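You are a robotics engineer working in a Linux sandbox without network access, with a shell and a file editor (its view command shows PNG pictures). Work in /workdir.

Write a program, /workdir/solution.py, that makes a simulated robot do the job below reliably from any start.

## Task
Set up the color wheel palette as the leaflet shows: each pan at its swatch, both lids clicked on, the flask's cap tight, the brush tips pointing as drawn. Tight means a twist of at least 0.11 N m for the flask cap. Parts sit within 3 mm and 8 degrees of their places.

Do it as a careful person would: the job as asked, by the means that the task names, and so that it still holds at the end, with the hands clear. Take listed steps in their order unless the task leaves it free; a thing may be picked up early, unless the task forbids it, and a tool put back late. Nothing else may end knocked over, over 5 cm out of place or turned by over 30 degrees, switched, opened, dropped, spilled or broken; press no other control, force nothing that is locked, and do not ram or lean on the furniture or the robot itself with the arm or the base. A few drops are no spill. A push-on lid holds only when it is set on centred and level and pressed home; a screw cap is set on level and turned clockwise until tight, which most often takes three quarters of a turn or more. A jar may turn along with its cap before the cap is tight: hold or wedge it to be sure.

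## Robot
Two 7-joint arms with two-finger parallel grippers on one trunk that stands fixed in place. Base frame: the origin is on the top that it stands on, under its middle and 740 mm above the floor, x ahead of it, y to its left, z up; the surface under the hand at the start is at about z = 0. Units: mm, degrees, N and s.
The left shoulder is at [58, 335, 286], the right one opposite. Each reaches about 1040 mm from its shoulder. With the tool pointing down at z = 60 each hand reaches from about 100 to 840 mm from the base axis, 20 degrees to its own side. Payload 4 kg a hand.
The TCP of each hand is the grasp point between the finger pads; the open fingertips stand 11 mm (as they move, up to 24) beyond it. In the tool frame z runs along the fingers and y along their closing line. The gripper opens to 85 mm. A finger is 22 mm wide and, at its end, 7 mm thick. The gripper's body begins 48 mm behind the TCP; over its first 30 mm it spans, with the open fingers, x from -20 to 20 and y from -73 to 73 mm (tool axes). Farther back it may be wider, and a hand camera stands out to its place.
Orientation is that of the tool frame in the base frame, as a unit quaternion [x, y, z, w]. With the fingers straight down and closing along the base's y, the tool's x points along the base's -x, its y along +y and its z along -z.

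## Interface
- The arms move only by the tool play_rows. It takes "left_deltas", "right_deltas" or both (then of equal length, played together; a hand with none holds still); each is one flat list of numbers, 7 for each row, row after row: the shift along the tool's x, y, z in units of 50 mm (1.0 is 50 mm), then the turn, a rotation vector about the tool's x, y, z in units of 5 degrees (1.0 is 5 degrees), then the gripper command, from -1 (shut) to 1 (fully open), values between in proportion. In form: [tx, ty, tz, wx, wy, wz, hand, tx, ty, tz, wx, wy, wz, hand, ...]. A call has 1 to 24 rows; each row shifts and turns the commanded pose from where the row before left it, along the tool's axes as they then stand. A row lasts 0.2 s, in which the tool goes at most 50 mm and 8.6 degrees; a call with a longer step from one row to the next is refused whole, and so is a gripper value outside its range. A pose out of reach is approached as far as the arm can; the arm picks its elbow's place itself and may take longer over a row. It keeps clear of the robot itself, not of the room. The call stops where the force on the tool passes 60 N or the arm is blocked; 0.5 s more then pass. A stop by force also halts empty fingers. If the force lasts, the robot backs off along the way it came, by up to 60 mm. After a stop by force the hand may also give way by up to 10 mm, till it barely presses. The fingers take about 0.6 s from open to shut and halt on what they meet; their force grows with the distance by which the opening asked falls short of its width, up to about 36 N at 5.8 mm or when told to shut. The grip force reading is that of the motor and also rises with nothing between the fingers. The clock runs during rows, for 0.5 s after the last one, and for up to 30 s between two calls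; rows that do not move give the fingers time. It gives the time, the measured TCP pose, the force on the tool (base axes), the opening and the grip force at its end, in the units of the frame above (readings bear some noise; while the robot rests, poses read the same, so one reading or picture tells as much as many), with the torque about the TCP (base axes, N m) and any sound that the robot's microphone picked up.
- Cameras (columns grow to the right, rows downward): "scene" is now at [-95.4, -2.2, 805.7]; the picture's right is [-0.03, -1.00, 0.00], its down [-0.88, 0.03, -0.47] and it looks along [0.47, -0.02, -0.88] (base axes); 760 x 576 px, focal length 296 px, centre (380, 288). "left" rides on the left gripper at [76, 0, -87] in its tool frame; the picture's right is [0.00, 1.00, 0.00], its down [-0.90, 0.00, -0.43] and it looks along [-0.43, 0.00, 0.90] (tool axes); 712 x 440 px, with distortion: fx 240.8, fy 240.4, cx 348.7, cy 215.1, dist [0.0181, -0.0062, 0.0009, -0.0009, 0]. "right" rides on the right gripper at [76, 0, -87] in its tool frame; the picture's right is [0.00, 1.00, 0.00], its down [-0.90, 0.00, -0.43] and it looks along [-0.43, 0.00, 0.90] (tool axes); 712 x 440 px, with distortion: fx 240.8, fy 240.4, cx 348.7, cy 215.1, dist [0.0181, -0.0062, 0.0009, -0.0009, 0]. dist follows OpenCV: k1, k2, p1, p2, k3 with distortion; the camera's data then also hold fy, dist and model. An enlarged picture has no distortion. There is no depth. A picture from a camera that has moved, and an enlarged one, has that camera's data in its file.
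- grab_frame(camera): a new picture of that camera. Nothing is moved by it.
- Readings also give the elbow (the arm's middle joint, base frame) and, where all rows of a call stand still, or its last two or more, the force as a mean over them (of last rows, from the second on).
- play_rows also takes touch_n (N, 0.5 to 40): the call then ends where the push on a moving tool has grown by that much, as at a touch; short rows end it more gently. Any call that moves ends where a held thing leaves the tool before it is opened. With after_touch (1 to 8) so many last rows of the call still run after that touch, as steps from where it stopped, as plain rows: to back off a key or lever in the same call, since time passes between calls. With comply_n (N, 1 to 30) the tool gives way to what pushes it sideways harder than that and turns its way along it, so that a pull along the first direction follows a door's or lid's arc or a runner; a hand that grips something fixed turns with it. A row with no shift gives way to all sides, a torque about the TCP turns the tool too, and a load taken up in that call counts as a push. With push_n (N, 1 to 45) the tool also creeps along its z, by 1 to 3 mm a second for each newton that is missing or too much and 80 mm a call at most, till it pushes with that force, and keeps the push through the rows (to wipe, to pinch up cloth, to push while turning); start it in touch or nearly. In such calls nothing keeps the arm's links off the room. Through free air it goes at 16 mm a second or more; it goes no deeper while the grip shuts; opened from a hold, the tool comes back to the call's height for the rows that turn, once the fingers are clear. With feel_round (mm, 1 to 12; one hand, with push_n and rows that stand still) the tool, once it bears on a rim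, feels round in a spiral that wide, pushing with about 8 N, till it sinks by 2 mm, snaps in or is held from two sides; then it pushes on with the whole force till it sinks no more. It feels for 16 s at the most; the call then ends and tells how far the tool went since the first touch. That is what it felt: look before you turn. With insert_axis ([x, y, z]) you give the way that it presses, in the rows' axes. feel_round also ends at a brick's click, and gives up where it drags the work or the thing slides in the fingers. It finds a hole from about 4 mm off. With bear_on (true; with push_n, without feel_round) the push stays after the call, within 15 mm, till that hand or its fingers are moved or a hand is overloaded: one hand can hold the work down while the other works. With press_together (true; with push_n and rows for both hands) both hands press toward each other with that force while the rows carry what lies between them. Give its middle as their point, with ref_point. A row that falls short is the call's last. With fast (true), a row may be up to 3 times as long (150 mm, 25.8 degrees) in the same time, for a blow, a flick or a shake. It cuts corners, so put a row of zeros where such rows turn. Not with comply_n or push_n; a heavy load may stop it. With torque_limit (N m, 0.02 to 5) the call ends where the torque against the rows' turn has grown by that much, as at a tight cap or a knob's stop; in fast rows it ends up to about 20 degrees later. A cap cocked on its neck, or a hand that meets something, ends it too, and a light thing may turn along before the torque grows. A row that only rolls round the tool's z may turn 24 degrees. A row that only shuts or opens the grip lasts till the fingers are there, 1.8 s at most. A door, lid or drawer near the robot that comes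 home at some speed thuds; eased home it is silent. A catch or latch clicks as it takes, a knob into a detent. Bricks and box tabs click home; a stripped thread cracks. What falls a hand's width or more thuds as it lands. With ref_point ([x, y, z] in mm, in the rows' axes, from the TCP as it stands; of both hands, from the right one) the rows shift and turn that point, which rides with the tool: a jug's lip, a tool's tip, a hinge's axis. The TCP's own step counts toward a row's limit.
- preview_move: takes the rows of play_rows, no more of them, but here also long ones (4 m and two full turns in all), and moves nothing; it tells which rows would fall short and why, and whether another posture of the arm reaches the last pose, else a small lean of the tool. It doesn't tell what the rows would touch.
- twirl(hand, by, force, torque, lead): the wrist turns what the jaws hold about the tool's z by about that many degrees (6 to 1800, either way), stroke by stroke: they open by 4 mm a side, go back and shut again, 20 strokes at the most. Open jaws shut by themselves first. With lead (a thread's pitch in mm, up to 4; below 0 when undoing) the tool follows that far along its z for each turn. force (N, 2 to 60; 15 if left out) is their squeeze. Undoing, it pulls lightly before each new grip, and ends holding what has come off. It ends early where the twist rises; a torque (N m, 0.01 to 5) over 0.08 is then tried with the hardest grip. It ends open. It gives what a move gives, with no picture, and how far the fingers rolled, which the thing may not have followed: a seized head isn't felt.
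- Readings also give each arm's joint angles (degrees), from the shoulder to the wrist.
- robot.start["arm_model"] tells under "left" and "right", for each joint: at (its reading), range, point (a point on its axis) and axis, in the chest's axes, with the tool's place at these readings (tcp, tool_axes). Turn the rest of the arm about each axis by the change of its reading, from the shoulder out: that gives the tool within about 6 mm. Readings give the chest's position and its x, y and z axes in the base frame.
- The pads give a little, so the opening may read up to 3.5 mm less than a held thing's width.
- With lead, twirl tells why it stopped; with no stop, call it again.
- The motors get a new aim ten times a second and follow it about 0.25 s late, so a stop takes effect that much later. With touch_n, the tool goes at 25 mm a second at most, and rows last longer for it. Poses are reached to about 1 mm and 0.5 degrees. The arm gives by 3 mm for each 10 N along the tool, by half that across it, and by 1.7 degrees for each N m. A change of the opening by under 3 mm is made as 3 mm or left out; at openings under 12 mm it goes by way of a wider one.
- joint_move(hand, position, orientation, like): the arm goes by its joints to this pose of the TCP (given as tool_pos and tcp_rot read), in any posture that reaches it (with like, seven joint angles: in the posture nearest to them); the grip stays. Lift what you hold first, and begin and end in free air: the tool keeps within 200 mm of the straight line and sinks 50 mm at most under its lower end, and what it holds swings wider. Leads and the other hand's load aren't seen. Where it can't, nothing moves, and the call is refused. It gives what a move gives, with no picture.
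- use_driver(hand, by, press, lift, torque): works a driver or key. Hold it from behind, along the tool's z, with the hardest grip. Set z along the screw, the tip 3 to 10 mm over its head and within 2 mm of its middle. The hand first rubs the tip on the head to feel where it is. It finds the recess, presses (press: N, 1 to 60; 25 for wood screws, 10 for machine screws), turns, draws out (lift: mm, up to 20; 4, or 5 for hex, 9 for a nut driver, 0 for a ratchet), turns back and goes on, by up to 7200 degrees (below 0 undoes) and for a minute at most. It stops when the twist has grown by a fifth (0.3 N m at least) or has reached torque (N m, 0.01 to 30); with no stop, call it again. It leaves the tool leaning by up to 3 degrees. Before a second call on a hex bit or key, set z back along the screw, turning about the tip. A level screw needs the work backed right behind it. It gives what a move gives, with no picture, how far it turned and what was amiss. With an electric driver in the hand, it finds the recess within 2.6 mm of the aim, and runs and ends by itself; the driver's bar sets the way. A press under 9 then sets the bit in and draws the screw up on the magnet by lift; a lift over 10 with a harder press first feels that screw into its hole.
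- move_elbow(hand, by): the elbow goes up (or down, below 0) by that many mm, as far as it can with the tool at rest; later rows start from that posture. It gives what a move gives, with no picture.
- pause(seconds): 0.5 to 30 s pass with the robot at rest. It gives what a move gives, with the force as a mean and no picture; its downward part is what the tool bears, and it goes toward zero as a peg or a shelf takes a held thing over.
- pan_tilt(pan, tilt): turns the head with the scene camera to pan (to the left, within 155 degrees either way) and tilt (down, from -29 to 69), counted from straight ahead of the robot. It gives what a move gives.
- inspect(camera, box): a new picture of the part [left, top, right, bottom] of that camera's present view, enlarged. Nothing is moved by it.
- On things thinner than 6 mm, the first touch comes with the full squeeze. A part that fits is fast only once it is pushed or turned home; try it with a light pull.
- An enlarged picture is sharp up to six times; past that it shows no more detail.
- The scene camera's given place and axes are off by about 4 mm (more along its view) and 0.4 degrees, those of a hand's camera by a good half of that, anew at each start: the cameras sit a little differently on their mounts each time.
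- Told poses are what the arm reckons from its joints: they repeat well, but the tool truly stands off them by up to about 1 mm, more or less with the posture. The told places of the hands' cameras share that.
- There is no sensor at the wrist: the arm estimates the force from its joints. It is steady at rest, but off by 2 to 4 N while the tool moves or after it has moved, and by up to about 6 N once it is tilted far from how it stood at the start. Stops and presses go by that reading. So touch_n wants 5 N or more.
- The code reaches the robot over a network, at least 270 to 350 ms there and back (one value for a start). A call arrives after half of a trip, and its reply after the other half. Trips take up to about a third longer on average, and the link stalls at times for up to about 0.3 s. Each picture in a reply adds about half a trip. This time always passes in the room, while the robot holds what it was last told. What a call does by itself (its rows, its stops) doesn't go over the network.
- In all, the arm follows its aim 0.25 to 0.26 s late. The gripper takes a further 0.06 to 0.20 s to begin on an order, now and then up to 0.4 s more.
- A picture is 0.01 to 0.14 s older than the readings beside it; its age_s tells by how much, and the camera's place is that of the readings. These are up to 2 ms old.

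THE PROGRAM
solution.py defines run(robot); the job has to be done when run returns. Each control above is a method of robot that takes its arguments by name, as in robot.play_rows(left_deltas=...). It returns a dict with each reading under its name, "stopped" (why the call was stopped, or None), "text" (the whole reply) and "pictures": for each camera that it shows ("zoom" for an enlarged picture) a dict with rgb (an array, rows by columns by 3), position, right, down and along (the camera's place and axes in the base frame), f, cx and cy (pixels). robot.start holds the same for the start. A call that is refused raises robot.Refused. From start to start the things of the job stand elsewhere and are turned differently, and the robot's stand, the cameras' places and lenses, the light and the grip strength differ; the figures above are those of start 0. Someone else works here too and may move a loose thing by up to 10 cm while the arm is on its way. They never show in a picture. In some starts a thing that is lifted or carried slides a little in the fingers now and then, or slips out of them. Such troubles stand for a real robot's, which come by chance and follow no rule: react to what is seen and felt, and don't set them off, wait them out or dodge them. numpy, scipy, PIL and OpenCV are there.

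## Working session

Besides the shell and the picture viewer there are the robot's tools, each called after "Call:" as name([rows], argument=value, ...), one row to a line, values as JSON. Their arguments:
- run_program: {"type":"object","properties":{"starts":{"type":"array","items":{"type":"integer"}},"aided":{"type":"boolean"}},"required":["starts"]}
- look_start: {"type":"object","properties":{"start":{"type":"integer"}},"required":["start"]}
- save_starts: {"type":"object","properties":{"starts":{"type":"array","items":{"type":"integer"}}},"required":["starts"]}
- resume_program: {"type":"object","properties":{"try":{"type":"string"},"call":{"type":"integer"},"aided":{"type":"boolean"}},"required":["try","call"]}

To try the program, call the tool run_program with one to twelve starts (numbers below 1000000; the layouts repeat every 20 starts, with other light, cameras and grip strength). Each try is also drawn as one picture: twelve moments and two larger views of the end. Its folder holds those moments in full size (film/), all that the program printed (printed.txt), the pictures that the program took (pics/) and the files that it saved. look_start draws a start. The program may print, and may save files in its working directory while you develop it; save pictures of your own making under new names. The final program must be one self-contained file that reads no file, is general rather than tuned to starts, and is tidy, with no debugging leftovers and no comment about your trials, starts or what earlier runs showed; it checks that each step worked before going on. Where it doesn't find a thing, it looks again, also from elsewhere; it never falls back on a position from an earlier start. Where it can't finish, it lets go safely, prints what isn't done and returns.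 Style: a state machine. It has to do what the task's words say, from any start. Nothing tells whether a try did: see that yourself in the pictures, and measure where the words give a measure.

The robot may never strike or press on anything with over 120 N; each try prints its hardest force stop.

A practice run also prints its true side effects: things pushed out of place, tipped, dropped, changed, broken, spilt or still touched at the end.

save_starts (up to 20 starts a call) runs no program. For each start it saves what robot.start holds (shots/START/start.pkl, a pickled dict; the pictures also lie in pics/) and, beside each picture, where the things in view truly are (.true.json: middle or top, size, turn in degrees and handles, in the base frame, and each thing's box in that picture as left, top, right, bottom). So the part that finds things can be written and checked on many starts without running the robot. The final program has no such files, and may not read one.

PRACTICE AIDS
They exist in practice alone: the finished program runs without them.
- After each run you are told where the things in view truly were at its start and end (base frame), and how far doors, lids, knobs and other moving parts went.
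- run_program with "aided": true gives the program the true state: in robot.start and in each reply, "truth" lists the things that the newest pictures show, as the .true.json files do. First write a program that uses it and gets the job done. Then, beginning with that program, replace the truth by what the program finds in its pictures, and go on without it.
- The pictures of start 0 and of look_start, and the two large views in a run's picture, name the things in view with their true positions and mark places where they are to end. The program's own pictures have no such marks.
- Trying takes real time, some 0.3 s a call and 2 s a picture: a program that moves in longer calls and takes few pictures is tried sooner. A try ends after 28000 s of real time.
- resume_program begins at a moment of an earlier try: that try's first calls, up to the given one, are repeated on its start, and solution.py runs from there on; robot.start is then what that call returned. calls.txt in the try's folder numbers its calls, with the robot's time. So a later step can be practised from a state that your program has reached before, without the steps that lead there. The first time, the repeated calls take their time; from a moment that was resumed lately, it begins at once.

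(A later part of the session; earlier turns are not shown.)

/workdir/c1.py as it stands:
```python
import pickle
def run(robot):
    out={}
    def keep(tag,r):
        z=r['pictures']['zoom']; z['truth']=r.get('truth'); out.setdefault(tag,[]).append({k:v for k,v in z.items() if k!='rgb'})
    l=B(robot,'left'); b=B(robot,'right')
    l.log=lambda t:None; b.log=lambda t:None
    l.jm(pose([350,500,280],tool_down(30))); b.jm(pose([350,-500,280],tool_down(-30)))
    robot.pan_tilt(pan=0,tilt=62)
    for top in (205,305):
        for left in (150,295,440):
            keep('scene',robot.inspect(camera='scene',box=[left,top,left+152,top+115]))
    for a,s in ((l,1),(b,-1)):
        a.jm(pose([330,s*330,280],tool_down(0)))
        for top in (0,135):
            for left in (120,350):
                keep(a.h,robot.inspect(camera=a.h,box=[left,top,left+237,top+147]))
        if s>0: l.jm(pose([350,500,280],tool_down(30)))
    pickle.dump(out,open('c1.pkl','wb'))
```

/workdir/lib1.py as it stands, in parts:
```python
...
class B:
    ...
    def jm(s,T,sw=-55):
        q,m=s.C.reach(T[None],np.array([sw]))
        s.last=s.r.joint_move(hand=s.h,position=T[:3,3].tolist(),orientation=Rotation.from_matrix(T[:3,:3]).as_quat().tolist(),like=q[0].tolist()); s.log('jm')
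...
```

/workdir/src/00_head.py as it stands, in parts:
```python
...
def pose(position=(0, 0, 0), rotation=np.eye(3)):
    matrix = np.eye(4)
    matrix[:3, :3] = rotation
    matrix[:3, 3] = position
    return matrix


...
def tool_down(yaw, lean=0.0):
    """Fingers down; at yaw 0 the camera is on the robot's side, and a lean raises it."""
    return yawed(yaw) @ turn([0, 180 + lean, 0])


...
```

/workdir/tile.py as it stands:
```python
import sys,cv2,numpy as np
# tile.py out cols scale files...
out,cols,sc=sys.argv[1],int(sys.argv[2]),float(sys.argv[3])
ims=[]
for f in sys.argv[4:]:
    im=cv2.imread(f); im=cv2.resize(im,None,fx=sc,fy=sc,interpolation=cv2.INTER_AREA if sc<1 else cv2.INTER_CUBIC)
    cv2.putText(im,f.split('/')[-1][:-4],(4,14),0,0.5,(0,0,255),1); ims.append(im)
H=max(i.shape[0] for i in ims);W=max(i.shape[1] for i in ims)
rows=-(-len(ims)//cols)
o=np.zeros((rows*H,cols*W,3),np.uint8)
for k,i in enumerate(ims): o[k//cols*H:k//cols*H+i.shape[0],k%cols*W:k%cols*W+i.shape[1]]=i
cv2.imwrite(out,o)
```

Call:
run_program(starts=[20,21,22,23,24,25,26,27,28,29], aided=true)

```text
start 20: the program ran to its end; ended at 71 s after 20 calls; force stops 0; side effects: none; picture: runs/010_start20/film.png
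truly, at the start (base frame, mm): lemon whole pan middle [296.0, 283.0, 12.0], turned 175.0 degrees; ochre whole pan middle [240.0, 247.0, 12.0], turned 3.0 degrees; orange whole pan middle [420.0, 257.0, 12.0], turned 91.0 degrees; scarlet whole pan middle [426.0, 195.0, 12.0], turned -6.0 degrees; rose whole pan middle [349.0, 190.0, 12.0], turned -116.0 degrees; violet whole pan middle [205.0, 371.0, 6.0], turned -98.0 degrees; ultramarine whole pan middle [364.0, 247.0, 12.0], turned 0.0 degrees; turquoise whole pan middle [240.0, 195.0, 12.0], turned 5.0 degrees; sap green whole pan middle [302.0, 195.0, 12.0], turned 0.0 degrees; umber whole pan middle [240.0, 299.0, 12.0], turned 4.0 degrees; gray whole pan middle [412.0, 301.0, 12.0], turned -159.0 degrees; black whole pan middle [351.0, 305.0, 12.0], turned -153.0 degrees; dipper cup middle [240.0, -220.0, 18.0], turned -90.0 degrees; dipper cup middle [155.0, -306.0, 12.0], turned 20.0 degrees; square water flask middle [383.0, -220.0, 33.0], turned -87.0 degrees; red travel brush middle [445.0, -253.0, 23.0], turned -160.0 degrees
truly, at the end (base frame, mm): lemon whole pan middle [296.0, 283.0, 12.0], turned 175.0 degrees; ochre whole pan middle [240.0, 247.0, 12.0], turned 3.0 degrees; orange whole pan middle [420.0, 257.0, 12.0], turned 91.0 degrees; scarlet whole pan middle [426.0, 195.0, 12.0], turned -6.0 degrees; rose whole pan middle [349.0, 190.0, 12.0], turned -116.0 degrees; violet whole pan middle [205.0, 371.0, 6.0], turned -98.0 degrees; ultramarine whole pan middle [364.0, 247.0, 12.0], turned 0.0 degrees; turquoise whole pan middle [240.0, 195.0, 12.0], turned 5.0 degrees; sap green whole pan middle [302.0, 195.0, 12.0], turned 0.0 degrees; umber whole pan middle [240.0, 299.0, 12.0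], turned 4.0 degrees; gray whole pan middle [412.0, 301.0, 12.0], turned -159.0 degrees; black whole pan middle [351.0, 305.0, 12.0], turned -153.0 degrees; dipper cup middle [240.0, -220.0, 18.0], turned -90.0 degrees; dipper cup middle [155.0, -306.0, 12.0], turned 20.0 degrees; square water flask middle [383.0, -220.0, 33.0], turned -87.0 degrees; red travel brush middle [445.0, -253.0, 23.0], turned -160.0 degrees

start 21: the program ran to its end; ended at 79 s after 20 calls; force stops 0; side effects: none; picture: runs/010_start21/film.png
truly, at the start (base frame, mm): lemon whole pan middle [252.0, 347.0, 12.0], turned 4.0 degrees; ochre whole pan middle [190.0, 347.0, 12.0], turned 3.0 degrees; orange whole pan middle [376.0, 347.0, 12.0], turned -3.0 degrees; scarlet whole pan middle [376.0, 295.0, 12.0], turned -6.0 degrees; rose whole pan middle [314.0, 295.0, 12.0], turned 0.0 degrees; violet whole pan middle [257.0, 439.0, 9.0], turned -26.0 degrees; ultramarine whole pan middle [314.0, 347.0, 12.0], turned 0.0 degrees; turquoise whole pan middle [190.0, 295.0, 12.0], turned 5.0 degrees; sap green whole pan middle [252.0, 295.0, 12.0], turned 0.0 degrees; umber whole pan middle [193.0, 433.0, 11.0], turned -54.0 degrees; gray whole pan middle [376.0, 399.0, 12.0], turned 1.0 degrees; black whole pan middle [314.0, 399.0, 12.0], turned 2.0 degrees; dipper cup middle [300.0, -292.0, 12.0], turned 69.0 degrees; dipper cup middle [59.0, -176.0, 12.0], turned -143.0 degrees; square water flask middle [333.0, -120.0, 33.0], turned -87.0 degrees; red travel brush middle [395.0, -153.0, 23.0], turned -160.0 degrees
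truly, at the end (base frame, mm): lemon whole pan middle [252.0, 347.0, 12.0], turned 4.0 degrees; ochre whole pan middle [190.0, 347.0, 12.0], turned 3.0 degrees; orange whole pan middle [376.0, 347.0, 12.0], turned -3.0 degrees; scarlet whole pan middle [376.0, 295.0, 12.0], turned -6.0 degrees; rose whole pan middle [314.0, 295.0, 12.0], turned 0.0 degrees; violet whole pan middle [257.0, 439.0, 9.0], turned -26.0 degrees; ultramarine whole pan middle [314.0, 347.0, 12.0], turned 0.0 degrees; turquoise whole pan middle [190.0, 295.0, 12.0], turned 5.0 degrees; sap green whole pan middle [252.0, 295.0, 12.0], turned 0.0 degrees; umber whole pan middle [193.0, 433.0, 11.0], turned -54.0 degrees; gray whole pan middle [376.0, 399.0, 12.0], turned 1.0 degrees; black whole pan middle [314.0, 399.0, 12.0], turned 2.0 degrees; dipper cup middle [300.0, -292.0, 12.0], turned 69.0 degrees; dipper cup middle [59.0, -176.0, 12.0], turned -143.0 degrees; square water flask middle [333.0, -120.0, 33.0], turned -87.0 degrees; red travel brush middle [395.0, -153.0, 23.0], turned -160.0 degrees

start 22: the program ran to its end; ended at 72 s after 20 calls; force stops 0; side effects: none; picture: runs/010_start22/film.png
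truly, at the start (base frame, mm): lemon whole pan middle [315.0, 294.0, 12.0], turned -16.0 degrees; ochre whole pan middle [240.0, 297.0, 12.0], turned 3.0 degrees; orange whole pan middle [426.0, 297.0, 12.0], turned -3.0 degrees; scarlet whole pan middle [426.0, 245.0, 12.0], turned -6.0 degrees; rose whole pan middle [364.0, 245.0, 12.0], turned 0.0 degrees; violet whole pan middle [278.0, 422.0, 6.0], turned 163.0 degrees; ultramarine whole pan middle [364.0, 297.0, 12.0], turned 0.0 degrees; turquoise whole pan middle [240.0, 245.0, 12.0], turned 5.0 degrees; sap green whole pan middle [302.0, 245.0, 12.0], turned 0.0 degrees; umber whole pan middle [217.0, 386.0, 10.0], turned -46.0 degrees; gray whole pan middle [444.0, 356.0, 12.0], turned -172.0 degrees; black whole pan middle [354.0, 355.0, 12.0], turned -167.0 degrees; dipper cup middle [115.0, -161.0, 12.0], turned 63.0 degrees; dipper cup middle [110.0, -252.0, 12.0], turned 102.0 degrees; square water flask middle [383.0, -170.0, 33.0], turned -87.0 degrees; red travel brush middle [445.0, -203.0, 23.0], turned -156.0 degrees
truly, at the end (base frame, mm): lemon whole pan middle [315.0, 294.0, 12.0], turned -16.0 degrees; ochre whole pan middle [240.0, 297.0, 12.0], turned 3.0 degrees; orange whole pan middle [426.0, 297.0, 12.0], turned -3.0 degrees; scarlet whole pan middle [426.0, 245.0, 12.0], turned -6.0 degrees; rose whole pan middle [364.0, 245.0, 12.0], turned 0.0 degrees; violet whole pan middle [278.0, 422.0, 6.0], turned 163.0 degrees; ultramarine whole pan middle [364.0, 297.0, 12.0], turned 0.0 degrees; turquoise whole pan middle [240.0, 245.0, 12.0], turned 5.0 degrees; sap green whole pan middle [302.0, 245.0, 12.0], turned 0.0 degrees; umber whole pan middle [217.0, 386.0, 10.0], turned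 -46.0 degrees; gray whole pan middle [444.0, 356.0, 12.0], turned -172.0 degrees; black whole pan middle [354.0, 355.0, 12.0], turned -167.0 degrees; dipper cup middle [115.0, -161.0, 12.0], turned 63.0 degrees; dipper cup middle [110.0, -252.0, 12.0], turned 102.0 degrees; square water flask middle [383.0, -170.0, 33.0], turned -87.0 degrees; red travel brush middle [445.0, -203.0, 23.0], turned -156.0 degrees

start 23: the program ran to its end; ended at 86 s after 20 calls; force stops 0; side effects: none; picture: runs/010_start23/film.png
truly, at the start (base frame, mm): lemon whole pan middle [250.0, 317.0, 12.0], turned 159.0 degrees; ochre whole pan middle [190.0, 297.0, 12.0], turned 3.0 degrees; orange whole pan middle [407.0, 302.0, 12.0], turned 17.0 degrees; scarlet whole pan middle [389.0, 248.0, 12.0], turned -32.0 degrees; rose whole pan middle [314.0, 245.0, 12.0], turned 0.0 degrees; violet whole pan middle [260.0, 388.0, 10.0], turned 40.0 degrees; ultramarine whole pan middle [314.0, 297.0, 12.0], turned 0.0 degrees; turquoise whole pan middle [190.0, 245.0, 12.0], turned 5.0 degrees; sap green whole pan middle [252.0, 245.0, 12.0], turned 0.0 degrees; umber whole pan middle [190.0, 349.0, 12.0], turned 4.0 degrees; gray whole pan middle [376.0, 349.0, 12.0], turned 1.0 degrees; black whole pan middle [314.0, 349.0, 12.0], turned 2.0 degrees; dipper cup middle [97.0, -167.0, 12.0], turned -128.0 degrees; dipper cup middle [95.0, -245.0, 12.0], turned 176.0 degrees; square water flask middle [333.0, -170.0, 33.0], turned -87.0 degrees; red travel brush middle [395.0, -203.0, 23.0], turned -160.0 degrees
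truly, at the end (base frame, mm): lemon whole pan middle [250.0, 317.0, 12.0], turned 159.0 degrees; ochre whole pan middle [190.0, 297.0, 12.0], turned 3.0 degrees; orange whole pan middle [407.0, 302.0, 12.0], turned 17.0 degrees; scarlet whole pan middle [389.0, 248.0, 12.0], turned -32.0 degrees; rose whole pan middle [314.0, 245.0, 12.0], turned 0.0 degrees; violet whole pan middle [260.0, 388.0, 10.0], turned 40.0 degrees; ultramarine whole pan middle [314.0, 297.0, 12.0], turned 0.0 degrees; turquoise whole pan middle [190.0, 245.0, 12.0], turned 5.0 degrees; sap green whole pan middle [252.0, 245.0, 12.0], turned 0.0 degrees; umber whole pan middle [190.0, 349.0, 12.0], turned 4.0 degrees; gray whole pan middle [376.0, 349.0, 12.0], turned 1.0 degrees; black whole pan middle [314.0, 349.0, 12.0], turned 2.0 degrees; dipper cup middle [97.0, -167.0, 12.0], turned -128.0 degrees; dipper cup middle [95.0, -245.0, 12.0], turned 176.0 degrees; square water flask middle [333.0, -170.0, 33.0], turned -87.0 degrees; red travel brush middle [395.0, -203.0, 23.0], turned -160.0 degrees

start 24: the program ran to its end; ended at 69 s after 20 calls; force stops 0; side effects: none; picture: runs/010_start24/film.png
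truly, at the start (base frame, mm): lemon whole pan middle [302.0, 247.0, 12.0], turned 4.0 degrees; ochre whole pan middle [240.0, 247.0, 12.0], turned 3.0 degrees; orange whole pan middle [426.0, 247.0, 12.0], turned -3.0 degrees; scarlet whole pan middle [426.0, 195.0, 12.0], turned -6.0 degrees; rose whole pan middle [364.0, 195.0, 12.0], turned 0.0 degrees; violet whole pan middle [313.0, 299.0, 12.0], turned -177.0 degrees; ultramarine whole pan middle [379.0, 248.0, 12.0], turned -55.0 degrees; turquoise whole pan middle [240.0, 195.0, 12.0], turned 5.0 degrees; sap green whole pan middle [302.0, 195.0, 12.0], turned 0.0 degrees; umber whole pan middle [255.0, 337.0, 9.0], turned 178.0 degrees; gray whole pan middle [426.0, 299.0, 12.0], turned 1.0 degrees; black whole pan middle [377.0, 298.0, 12.0], turned -64.0 degrees; dipper cup middle [240.0, -220.0, 18.0], turned -90.0 degrees; dipper cup middle [201.0, -279.0, 17.0], turned 67.0 degrees; square water flask middle [383.0, -220.0, 33.0], turned -87.0 degrees; red travel brush middle [445.0, -253.0, 23.0], turned -161.0 degrees
truly, at the end (base frame, mm): lemon whole pan middle [302.0, 247.0, 12.0], turned 4.0 degrees; ochre whole pan middle [240.0, 247.0, 12.0], turned 3.0 degrees; orange whole pan middle [426.0, 247.0, 12.0], turned -3.0 degrees; scarlet whole pan middle [426.0, 195.0, 12.0], turned -6.0 degrees; rose whole pan middle [364.0, 195.0, 12.0], turned 0.0 degrees; violet whole pan middle [313.0, 299.0, 12.0], turned -177.0 degrees; ultramarine whole pan middle [379.0, 248.0, 12.0], turned -55.0 degrees; turquoise whole pan middle [240.0, 195.0, 12.0], turned 5.0 degrees; sap green whole pan middle [302.0, 195.0, 12.0], turned 0.0 degrees; umber whole pan middle [255.0, 337.0, 9.0], turned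 178.0 degrees; gray whole pan middle [426.0, 299.0, 12.0], turned 1.0 degrees; black whole pan middle [377.0, 298.0, 12.0], turned -64.0 degrees; dipper cup middle [240.0, -220.0, 18.0], turned -90.0 degrees; dipper cup middle [201.0, -279.0, 17.0], turned 67.0 degrees; square water flask middle [383.0, -220.0, 33.0], turned -87.0 degrees; red travel brush middle [445.0, -253.0, 23.0], turned -161.0 degrees

start 25: the program ran to its end; ended at 77 s after 20 calls; force stops 0; side effects: none; picture: runs/010_start25/film.png
truly, at the start (base frame, mm): lemon whole pan middle [278.0, 157.0, 12.0], turned 78.0 degrees; ochre whole pan middle [210.0, 160.0, 12.0], turned -172.0 degrees; orange whole pan middle [426.0, 147.0, 12.0], turned -3.0 degrees; scarlet whole pan middle [418.0, 78.0, 12.0], turned 103.0 degrees; rose whole pan middle [375.0, 88.0, 12.0], turned 117.0 degrees; violet whole pan middle [283.0, 269.0, 6.0], turned 85.0 degrees; ultramarine whole pan middle [364.0, 147.0, 12.0], turned 0.0 degrees; turquoise whole pan middle [240.0, 95.0, 12.0], turned 5.0 degrees; sap green whole pan middle [302.0, 95.0, 12.0], turned 0.0 degrees; umber whole pan middle [173.0, 220.0, 6.0], turned 150.0 degrees; gray whole pan middle [426.0, 199.0, 12.0], turned 1.0 degrees; black whole pan middle [364.0, 199.0, 12.0], turned 2.0 degrees; dipper cup middle [201.0, -321.0, 17.0], turned -55.0 degrees; square water flask middle [383.0, -320.0, 33.0], turned -87.0 degrees; red travel brush middle [445.0, -353.0, 23.0], turned -155.0 degrees; green travel brush middle [485.0, -356.0, 23.0], turned -95.0 degrees
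truly, at the end (base frame, mm): lemon whole pan middle [278.0, 157.0, 12.0], turned 78.0 degrees; ochre whole pan middle [210.0, 160.0, 12.0], turned -172.0 degrees; orange whole pan middle [426.0, 147.0, 12.0], turned -3.0 degrees; scarlet whole pan middle [418.0, 78.0, 12.0], turned 103.0 degrees; rose whole pan middle [375.0, 88.0, 12.0], turned 117.0 degrees; violet whole pan middle [283.0, 269.0, 6.0], turned 85.0 degrees; ultramarine whole pan middle [364.0, 147.0, 12.0], turned 0.0 degrees; turquoise whole pan middle [240.0, 95.0, 12.0], turned 5.0 degrees; sap green whole pan middle [302.0, 95.0, 12.0], turned 0.0 degrees; umber whole pan middle [173.0, 220.0, 6.0], turned 150.0 degrees; gray whole pan middle [426.0, 199.0, 12.0], turned 1.0 degrees; black whole pan middle [364.0, 199.0, 12.0], turned 2.0 degrees; dipper cup middle [201.0, -321.0, 17.0], turned -55.0 degrees; square water flask middle [383.0, -320.0, 33.0], turned -87.0 degrees; red travel brush middle [445.0, -353.0, 23.0], turned -155.0 degrees; green travel brush middle [485.0, -356.0, 23.0], turned -95.0 degrees

start 26: the program ran to its end; ended at 73 s after 20 calls; force stops 0; side effects: none; picture: runs/010_start26/film.png
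truly, at the start (base frame, mm): lemon whole pan middle [302.0, 297.0, 12.0], turned 4.0 degrees; ochre whole pan middle [205.0, 334.0, 11.0], turned 169.0 degrees; orange whole pan middle [426.0, 297.0, 12.0], turned -3.0 degrees; scarlet whole pan middle [417.0, 228.0, 12.0], turned 174.0 degrees; rose whole pan middle [364.0, 245.0, 12.0], turned 0.0 degrees; violet whole pan middle [302.0, 349.0, 12.0], turned -6.0 degrees; ultramarine whole pan middle [364.0, 297.0, 12.0], turned 0.0 degrees; turquoise whole pan middle [240.0, 245.0, 12.0], turned 5.0 degrees; sap green whole pan middle [302.0, 245.0, 12.0], turned 0.0 degrees; umber whole pan middle [228.0, 416.0, 6.0], turned 93.0 degrees; gray whole pan middle [441.0, 349.0, 12.0], turned -69.0 degrees; black whole pan middle [364.0, 349.0, 12.0], turned 2.0 degrees; dipper cup middle [290.0, -344.0, 12.0], turned -174.0 degrees; dipper cup middle [103.0, -237.0, 12.0], turned -110.0 degrees; square water flask middle [383.0, -170.0, 33.0], turned -87.0 degrees; red travel brush middle [445.0, -203.0, 23.0], turned -157.0 degrees
truly, at the end (base frame, mm): lemon whole pan middle [302.0, 297.0, 12.0], turned 4.0 degrees; ochre whole pan middle [205.0, 334.0, 11.0], turned 169.0 degrees; orange whole pan middle [426.0, 297.0, 12.0], turned -3.0 degrees; scarlet whole pan middle [417.0, 228.0, 12.0], turned 174.0 degrees; rose whole pan middle [364.0, 245.0, 12.0], turned 0.0 degrees; violet whole pan middle [302.0, 349.0, 12.0], turned -6.0 degrees; ultramarine whole pan middle [364.0, 297.0, 12.0], turned 0.0 degrees; turquoise whole pan middle [240.0, 245.0, 12.0], turned 5.0 degrees; sap green whole pan middle [302.0, 245.0, 12.0], turned 0.0 degrees; umber whole pan middle [228.0, 416.0, 6.0], turned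 93.0 degrees; gray whole pan middle [441.0, 349.0, 12.0], turned -69.0 degrees; black whole pan middle [364.0, 349.0, 12.0], turned 2.0 degrees; dipper cup middle [290.0, -344.0, 12.0], turned -174.0 degrees; dipper cup middle [103.0, -237.0, 12.0], turned -110.0 degrees; square water flask middle [383.0, -170.0, 33.0], turned -87.0 degrees; red travel brush middle [445.0, -203.0, 23.0], turned -157.0 degrees

start 27: the program ran to its end; ended at 85 s after 20 calls; force stops 0; side effects: none; picture: runs/010_start27/film.png
truly, at the start (base frame, mm): lemon whole pan middle [302.0, 347.0, 12.0], turned 4.0 degrees; ochre whole pan middle [240.0, 347.0, 12.0], turned 3.0 degrees; orange whole pan middle [426.0, 347.0, 12.0], turned -3.0 degrees; scarlet whole pan middle [445.0, 280.0, 12.0], turned 121.0 degrees; rose whole pan middle [373.0, 300.0, 12.0], turned 57.0 degrees; violet whole pan middle [280.0, 440.0, 9.0], turned 115.0 degrees; ultramarine whole pan middle [364.0, 347.0, 12.0], turned 0.0 degrees; turquoise whole pan middle [240.0, 295.0, 12.0], turned 5.0 degrees; sap green whole pan middle [302.0, 295.0, 12.0], turned 0.0 degrees; gray whole pan middle [426.0, 399.0, 12.0], turned 1.0 degrees; black whole pan middle [364.0, 399.0, 12.0], turned 2.0 degrees; dipper cup middle [90.0, -125.0, 12.0], turned -145.0 degrees; dipper cup middle [100.0, -204.0, 12.0], turned 63.0 degrees; square water flask middle [383.0, -120.0, 33.0], turned -87.0 degrees; red travel brush middle [445.0, -153.0, 23.0], turned -155.0 degrees; green travel brush middle [485.0, -156.0, 23.0], turned -95.0 degrees
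truly, at the end (base frame, mm): lemon whole pan middle [302.0, 347.0, 12.0], turned 4.0 degrees; ochre whole pan middle [240.0, 347.0, 12.0], turned 3.0 degrees; orange whole pan middle [426.0, 347.0, 12.0], turned -3.0 degrees; scarlet whole pan middle [445.0, 280.0, 12.0], turned 121.0 degrees; rose whole pan middle [373.0, 300.0, 12.0], turned 57.0 degrees; violet whole pan middle [280.0, 440.0, 9.0], turned 115.0 degrees; ultramarine whole pan middle [364.0, 347.0, 12.0], turned 0.0 degrees; turquoise whole pan middle [240.0, 295.0, 12.0], turned 5.0 degrees; sap green whole pan middle [302.0, 295.0, 12.0], turned 0.0 degrees; gray whole pan middle [426.0, 399.0, 12.0], turned 1.0 degrees; black whole pan middle [364.0, 399.0, 12.0], turned 2.0 degrees; dipper cup middle [90.0, -125.0, 12.0], turned -145.0 degrees; dipper cup middle [100.0, -204.0, 12.0], turned 63.0 degrees; square water flask middle [383.0, -120.0, 33.0], turned -87.0 degrees; red travel brush middle [445.0, -153.0, 23.0], turned -155.0 degrees; green travel brush middle [485.0, -156.0, 23.0], turned -95.0 degrees

start 28: the program ran to its end; ended at 85 s after 20 calls; force stops 0; side effects: none; picture: runs/010_start28/film.png
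truly, at the start (base frame, mm): lemon whole pan middle [302.0, 147.0, 12.0], turned 4.0 degrees; ochre whole pan middle [235.0, 168.0, 12.0], turned -175.0 degrees; orange whole pan middle [412.0, 161.0, 12.0], turned 20.0 degrees; scarlet whole pan middle [426.0, 95.0, 12.0], turned -6.0 degrees; rose whole pan middle [364.0, 95.0, 12.0], turned 0.0 degrees; violet whole pan middle [328.0, 273.0, 6.0], turned -109.0 degrees; ultramarine whole pan middle [364.0, 147.0, 12.0], turned 0.0 degrees; turquoise whole pan middle [240.0, 95.0, 12.0], turned 5.0 degrees; sap green whole pan middle [302.0, 95.0, 12.0], turned 0.0 degrees; umber whole pan middle [232.0, 289.0, 6.0], turned 47.0 degrees; gray whole pan middle [426.0, 199.0, 12.0], turned 1.0 degrees; black whole pan middle [364.0, 199.0, 12.0], turned 2.0 degrees; dipper cup middle [181.0, -313.0, 12.0], turned -48.0 degrees; square water flask middle [383.0, -320.0, 33.0], turned -87.0 degrees; red travel brush middle [445.0, -353.0, 23.0], turned -155.0 degrees; green travel brush middle [485.0, -356.0, 23.0], turned -95.0 degrees
truly, at the end (base frame, mm): lemon whole pan middle [302.0, 147.0, 12.0], turned 4.0 degrees; ochre whole pan middle [235.0, 168.0, 12.0], turned -175.0 degrees; orange whole pan middle [412.0, 161.0, 12.0], turned 20.0 degrees; scarlet whole pan middle [426.0, 95.0, 12.0], turned -6.0 degrees; rose whole pan middle [364.0, 95.0, 12.0], turned 0.0 degrees; violet whole pan middle [328.0, 273.0, 6.0], turned -109.0 degrees; ultramarine whole pan middle [364.0, 147.0, 12.0], turned 0.0 degrees; turquoise whole pan middle [240.0, 95.0, 12.0], turned 5.0 degrees; sap green whole pan middle [302.0, 95.0, 12.0], turned 0.0 degrees; umber whole pan middle [232.0, 289.0, 6.0], turned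 47.0 degrees; gray whole pan middle [426.0, 199.0, 12.0], turned 1.0 degrees; black whole pan middle [364.0, 199.0, 12.0], turned 2.0 degrees; dipper cup middle [181.0, -313.0, 12.0], turned -48.0 degrees; dipper cup middle [166.0, -455.0, 12.0], turned -152.0 degrees; square water flask middle [383.0, -320.0, 33.0], turned -87.0 degrees; red travel brush middle [445.0, -353.0, 23.0], turned -155.0 degrees

start 29: the program ran to its end; ended at 87 s after 20 calls; force stops 0; side effects: none; picture: runs/010_start29/film.png
truly, at the start (base frame, mm): lemon whole pan middle [302.0, 347.0, 12.0], turned 4.0 degrees; ochre whole pan middle [204.0, 347.0, 11.0], turned 57.0 degrees; orange whole pan middle [426.0, 347.0, 12.0], turned -3.0 degrees; scarlet whole pan middle [426.0, 295.0, 12.0], turned -6.0 degrees; rose whole pan middle [364.0, 295.0, 12.0], turned 0.0 degrees; violet whole pan middle [302.0, 399.0, 12.0], turned -6.0 degrees; ultramarine whole pan middle [364.0, 347.0, 12.0], turned 0.0 degrees; turquoise whole pan middle [240.0, 295.0, 12.0], turned 5.0 degrees; sap green whole pan middle [302.0, 295.0, 12.0], turned 0.0 degrees; umber whole pan middle [233.0, 422.0, 12.0], turned -5.0 degrees; gray whole pan middle [426.0, 399.0, 12.0], turned 1.0 degrees; black whole pan middle [364.0, 399.0, 12.0], turned 2.0 degrees; dipper cup middle [140.0, -131.0, 12.0], turned -153.0 degrees; dipper cup middle [117.0, -202.0, 12.0], turned -147.0 degrees; square water flask middle [383.0, -120.0, 33.0], turned -87.0 degrees; red travel brush middle [445.0, -153.0, 23.0], turned -162.0 degrees
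truly, at the end (base frame, mm): lemon whole pan middle [302.0, 347.0, 12.0], turned 4.0 degrees; ochre whole pan middle [204.0, 347.0, 11.0], turned 57.0 degrees; orange whole pan middle [426.0, 347.0, 12.0], turned -3.0 degrees; scarlet whole pan middle [426.0, 295.0, 12.0], turned -6.0 degrees; rose whole pan middle [364.0, 295.0, 12.0], turned 0.0 degrees; violet whole pan middle [302.0, 399.0, 12.0], turned -6.0 degrees; ultramarine whole pan middle [364.0, 347.0, 12.0], turned 0.0 degrees; turquoise whole pan middle [240.0, 295.0, 12.0], turned 5.0 degrees; sap green whole pan middle [302.0, 295.0, 12.0], turned 0.0 degrees; umber whole pan middle [233.0, 422.0, 12.0], turned -5.0 degrees; gray whole pan middle [426.0, 399.0, 12.0], turned 1.0 degrees; black whole pan middle [364.0, 399.0, 12.0], turned 2.0 degrees; dipper cup middle [140.0, -131.0, 12.0], turned -153.0 degrees; dipper cup middle [117.0, -202.0, 12.0], turned -147.0 degrees; square water flask middle [383.0, -120.0, 33.0], turned -87.0 degrees; red travel brush middle [445.0, -153.0, 23.0], turned -162.0 degrees
```

```bash
cd /workdir; ls runs/010_start25/pics | grep png | tr '\n' ' '; python3 tile.py v/a.png 3 0.68 runs/010_start25/pics/00{4,5,6,7,8,9}_zoom.png runs/010_start27/pics/00{4,5,6,7,8,9}_zoom.png; python3 tile.py v/c.png 4 0.55 runs/010_start25/pics/01?_zoom.png runs/010_start25/pics/02?_zoom.png runs/010_start27/pics/01?_zoom.png runs/010_start27/pics/02?_zoom.png
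```

```text
000_left.png 000_right.png 000_scene.png 005_zoom.png 006_zoom.png 007_zoom.png 008_zoom.png 009_zoom.png 010_zoom.png 013_zoom.png 014_zoom.png 015_zoom.png 016_zoom.png 021_zoom.png 022_zoom.png 023_zoom.png 024_zoom.png [ WARN:0@0.006] global loadsave.cpp:275 findDecoder imread_('runs/010_start25/pics/004_zoom.png'): can't open/read file: check file path/integrity
Traceback (most recent call last):
  File "/workdir/tile.py", line 6, in <module>
    im=cv2.imread(f); im=cv2.resize(im,None,fx=sc,fy=sc,interpolation=cv2.INTER_AREA if sc<1 else cv2.INTER_CUBIC)
                         ~~~~~~~~~~^^^^^^^^^^^^^^^^^^^^^^^^^^^^^^^^^^^^^^^^^^^^^^^^^^^^^^^^^^^^^^^^^^^^^^^^^^^^^^^
cv2.error: OpenCV(4.12.0) /io/opencv/modules/imgproc/src/resize.cpp:4208: error: (-215:Assertion failed) !ssize.empty() in function 'resize'
```

View /workdir/v/a.png

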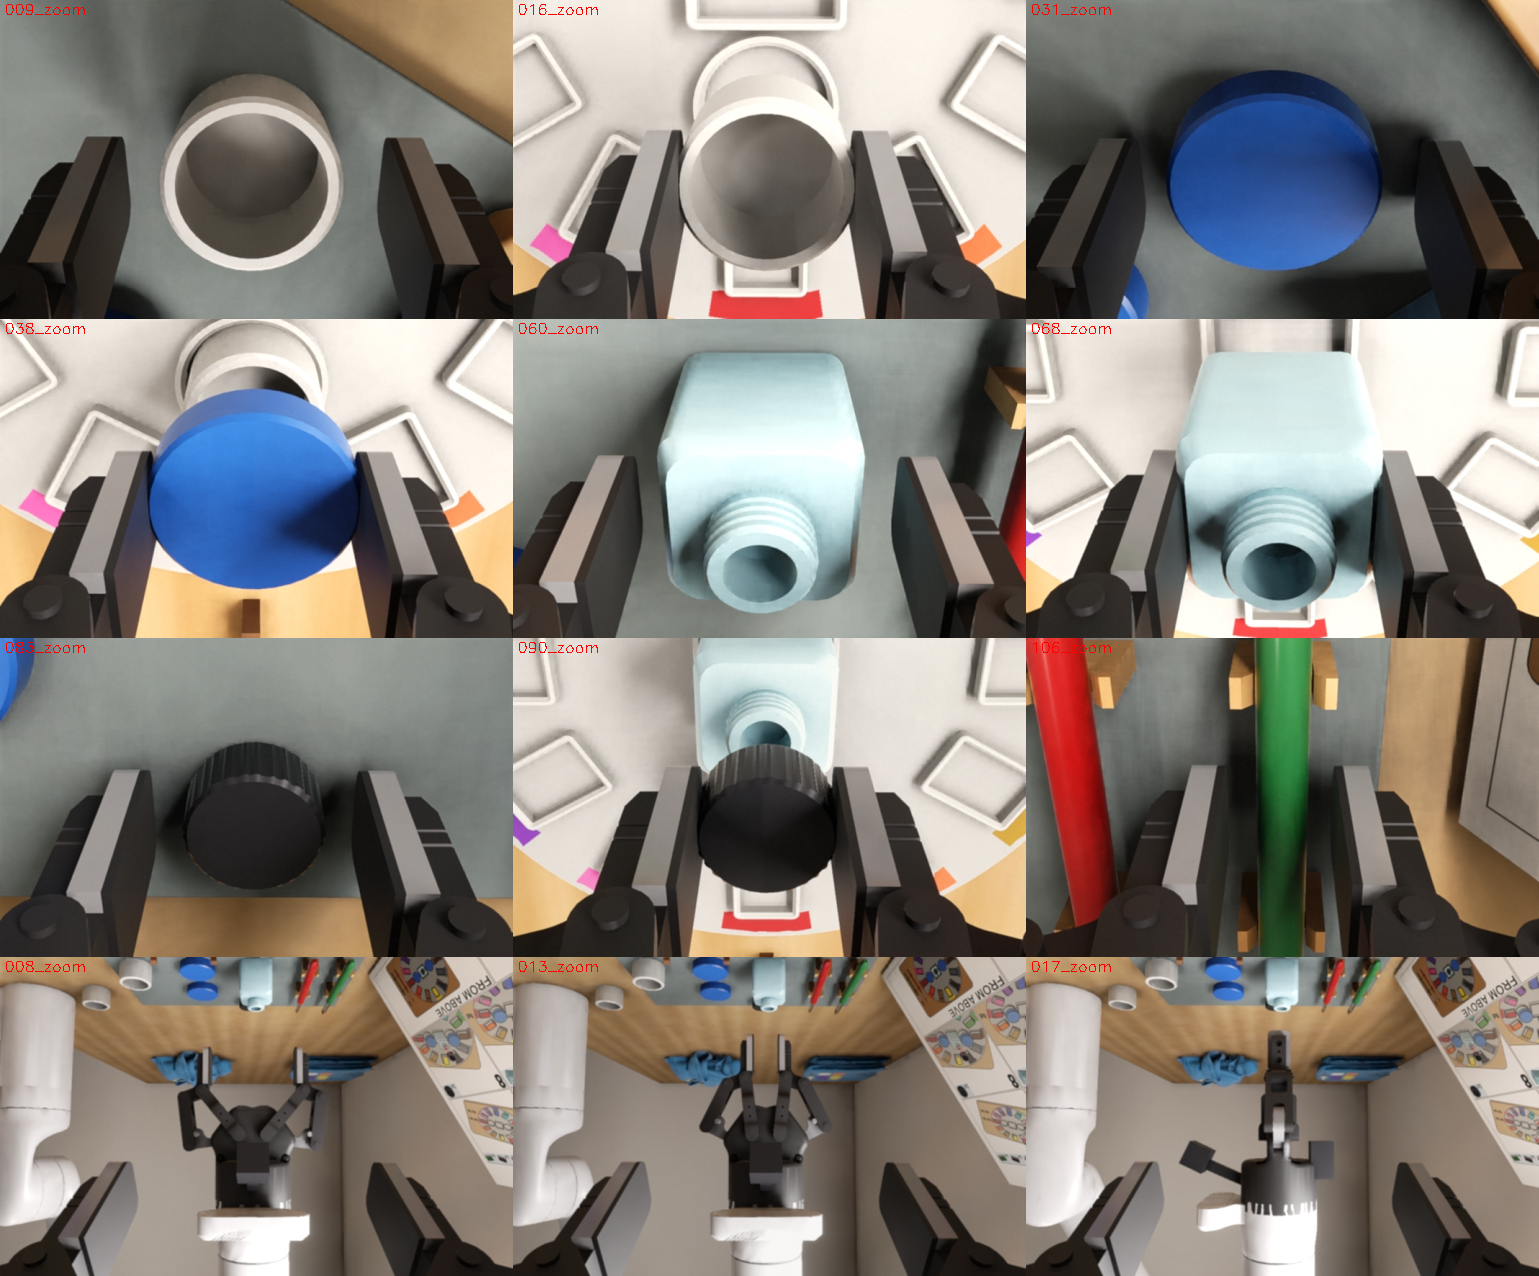

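View /workdir/v/c.png

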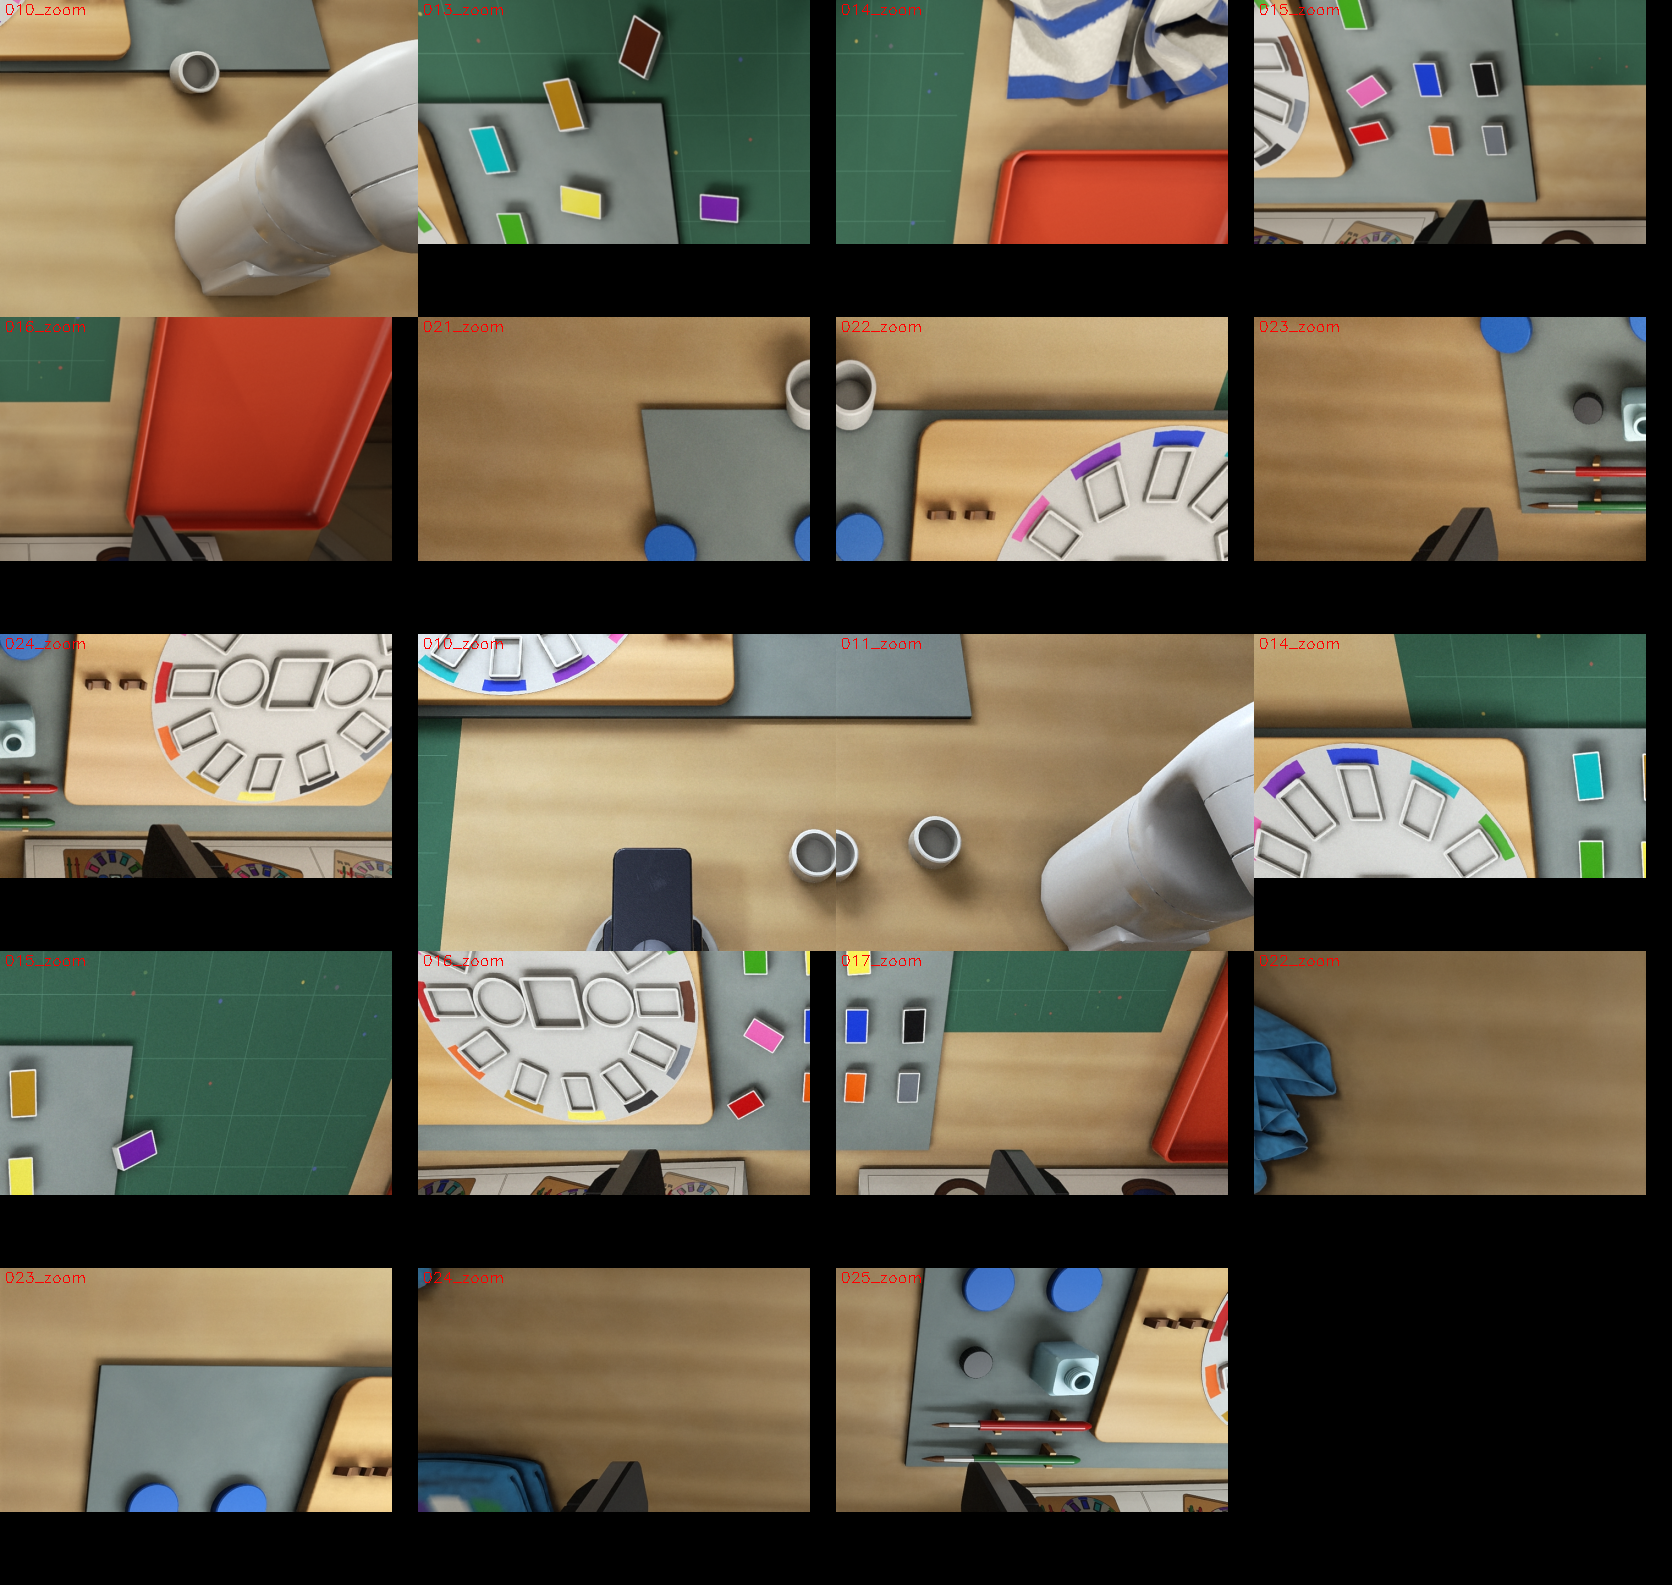

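```bash
cd /workdir && python3 - <<'E'
s=open('c1.py').read()
s=s.replace("""        if s>0: l.jm""","""        a.jm(pose([190,s*520,280],tool_down(s*55)))
        for top in (0,135):
            for left in (120,350):
                keep(a.h+'2',robot.inspect(camera=a.h,box=[left,top,left+237,top+147]))
        if s>0: l.jm""")
open('c1.py','w').write(s)
E
cat src/00_head.py src/20_chain.py lib1.py c1.py > solution.py
```

```text
(no output)
```

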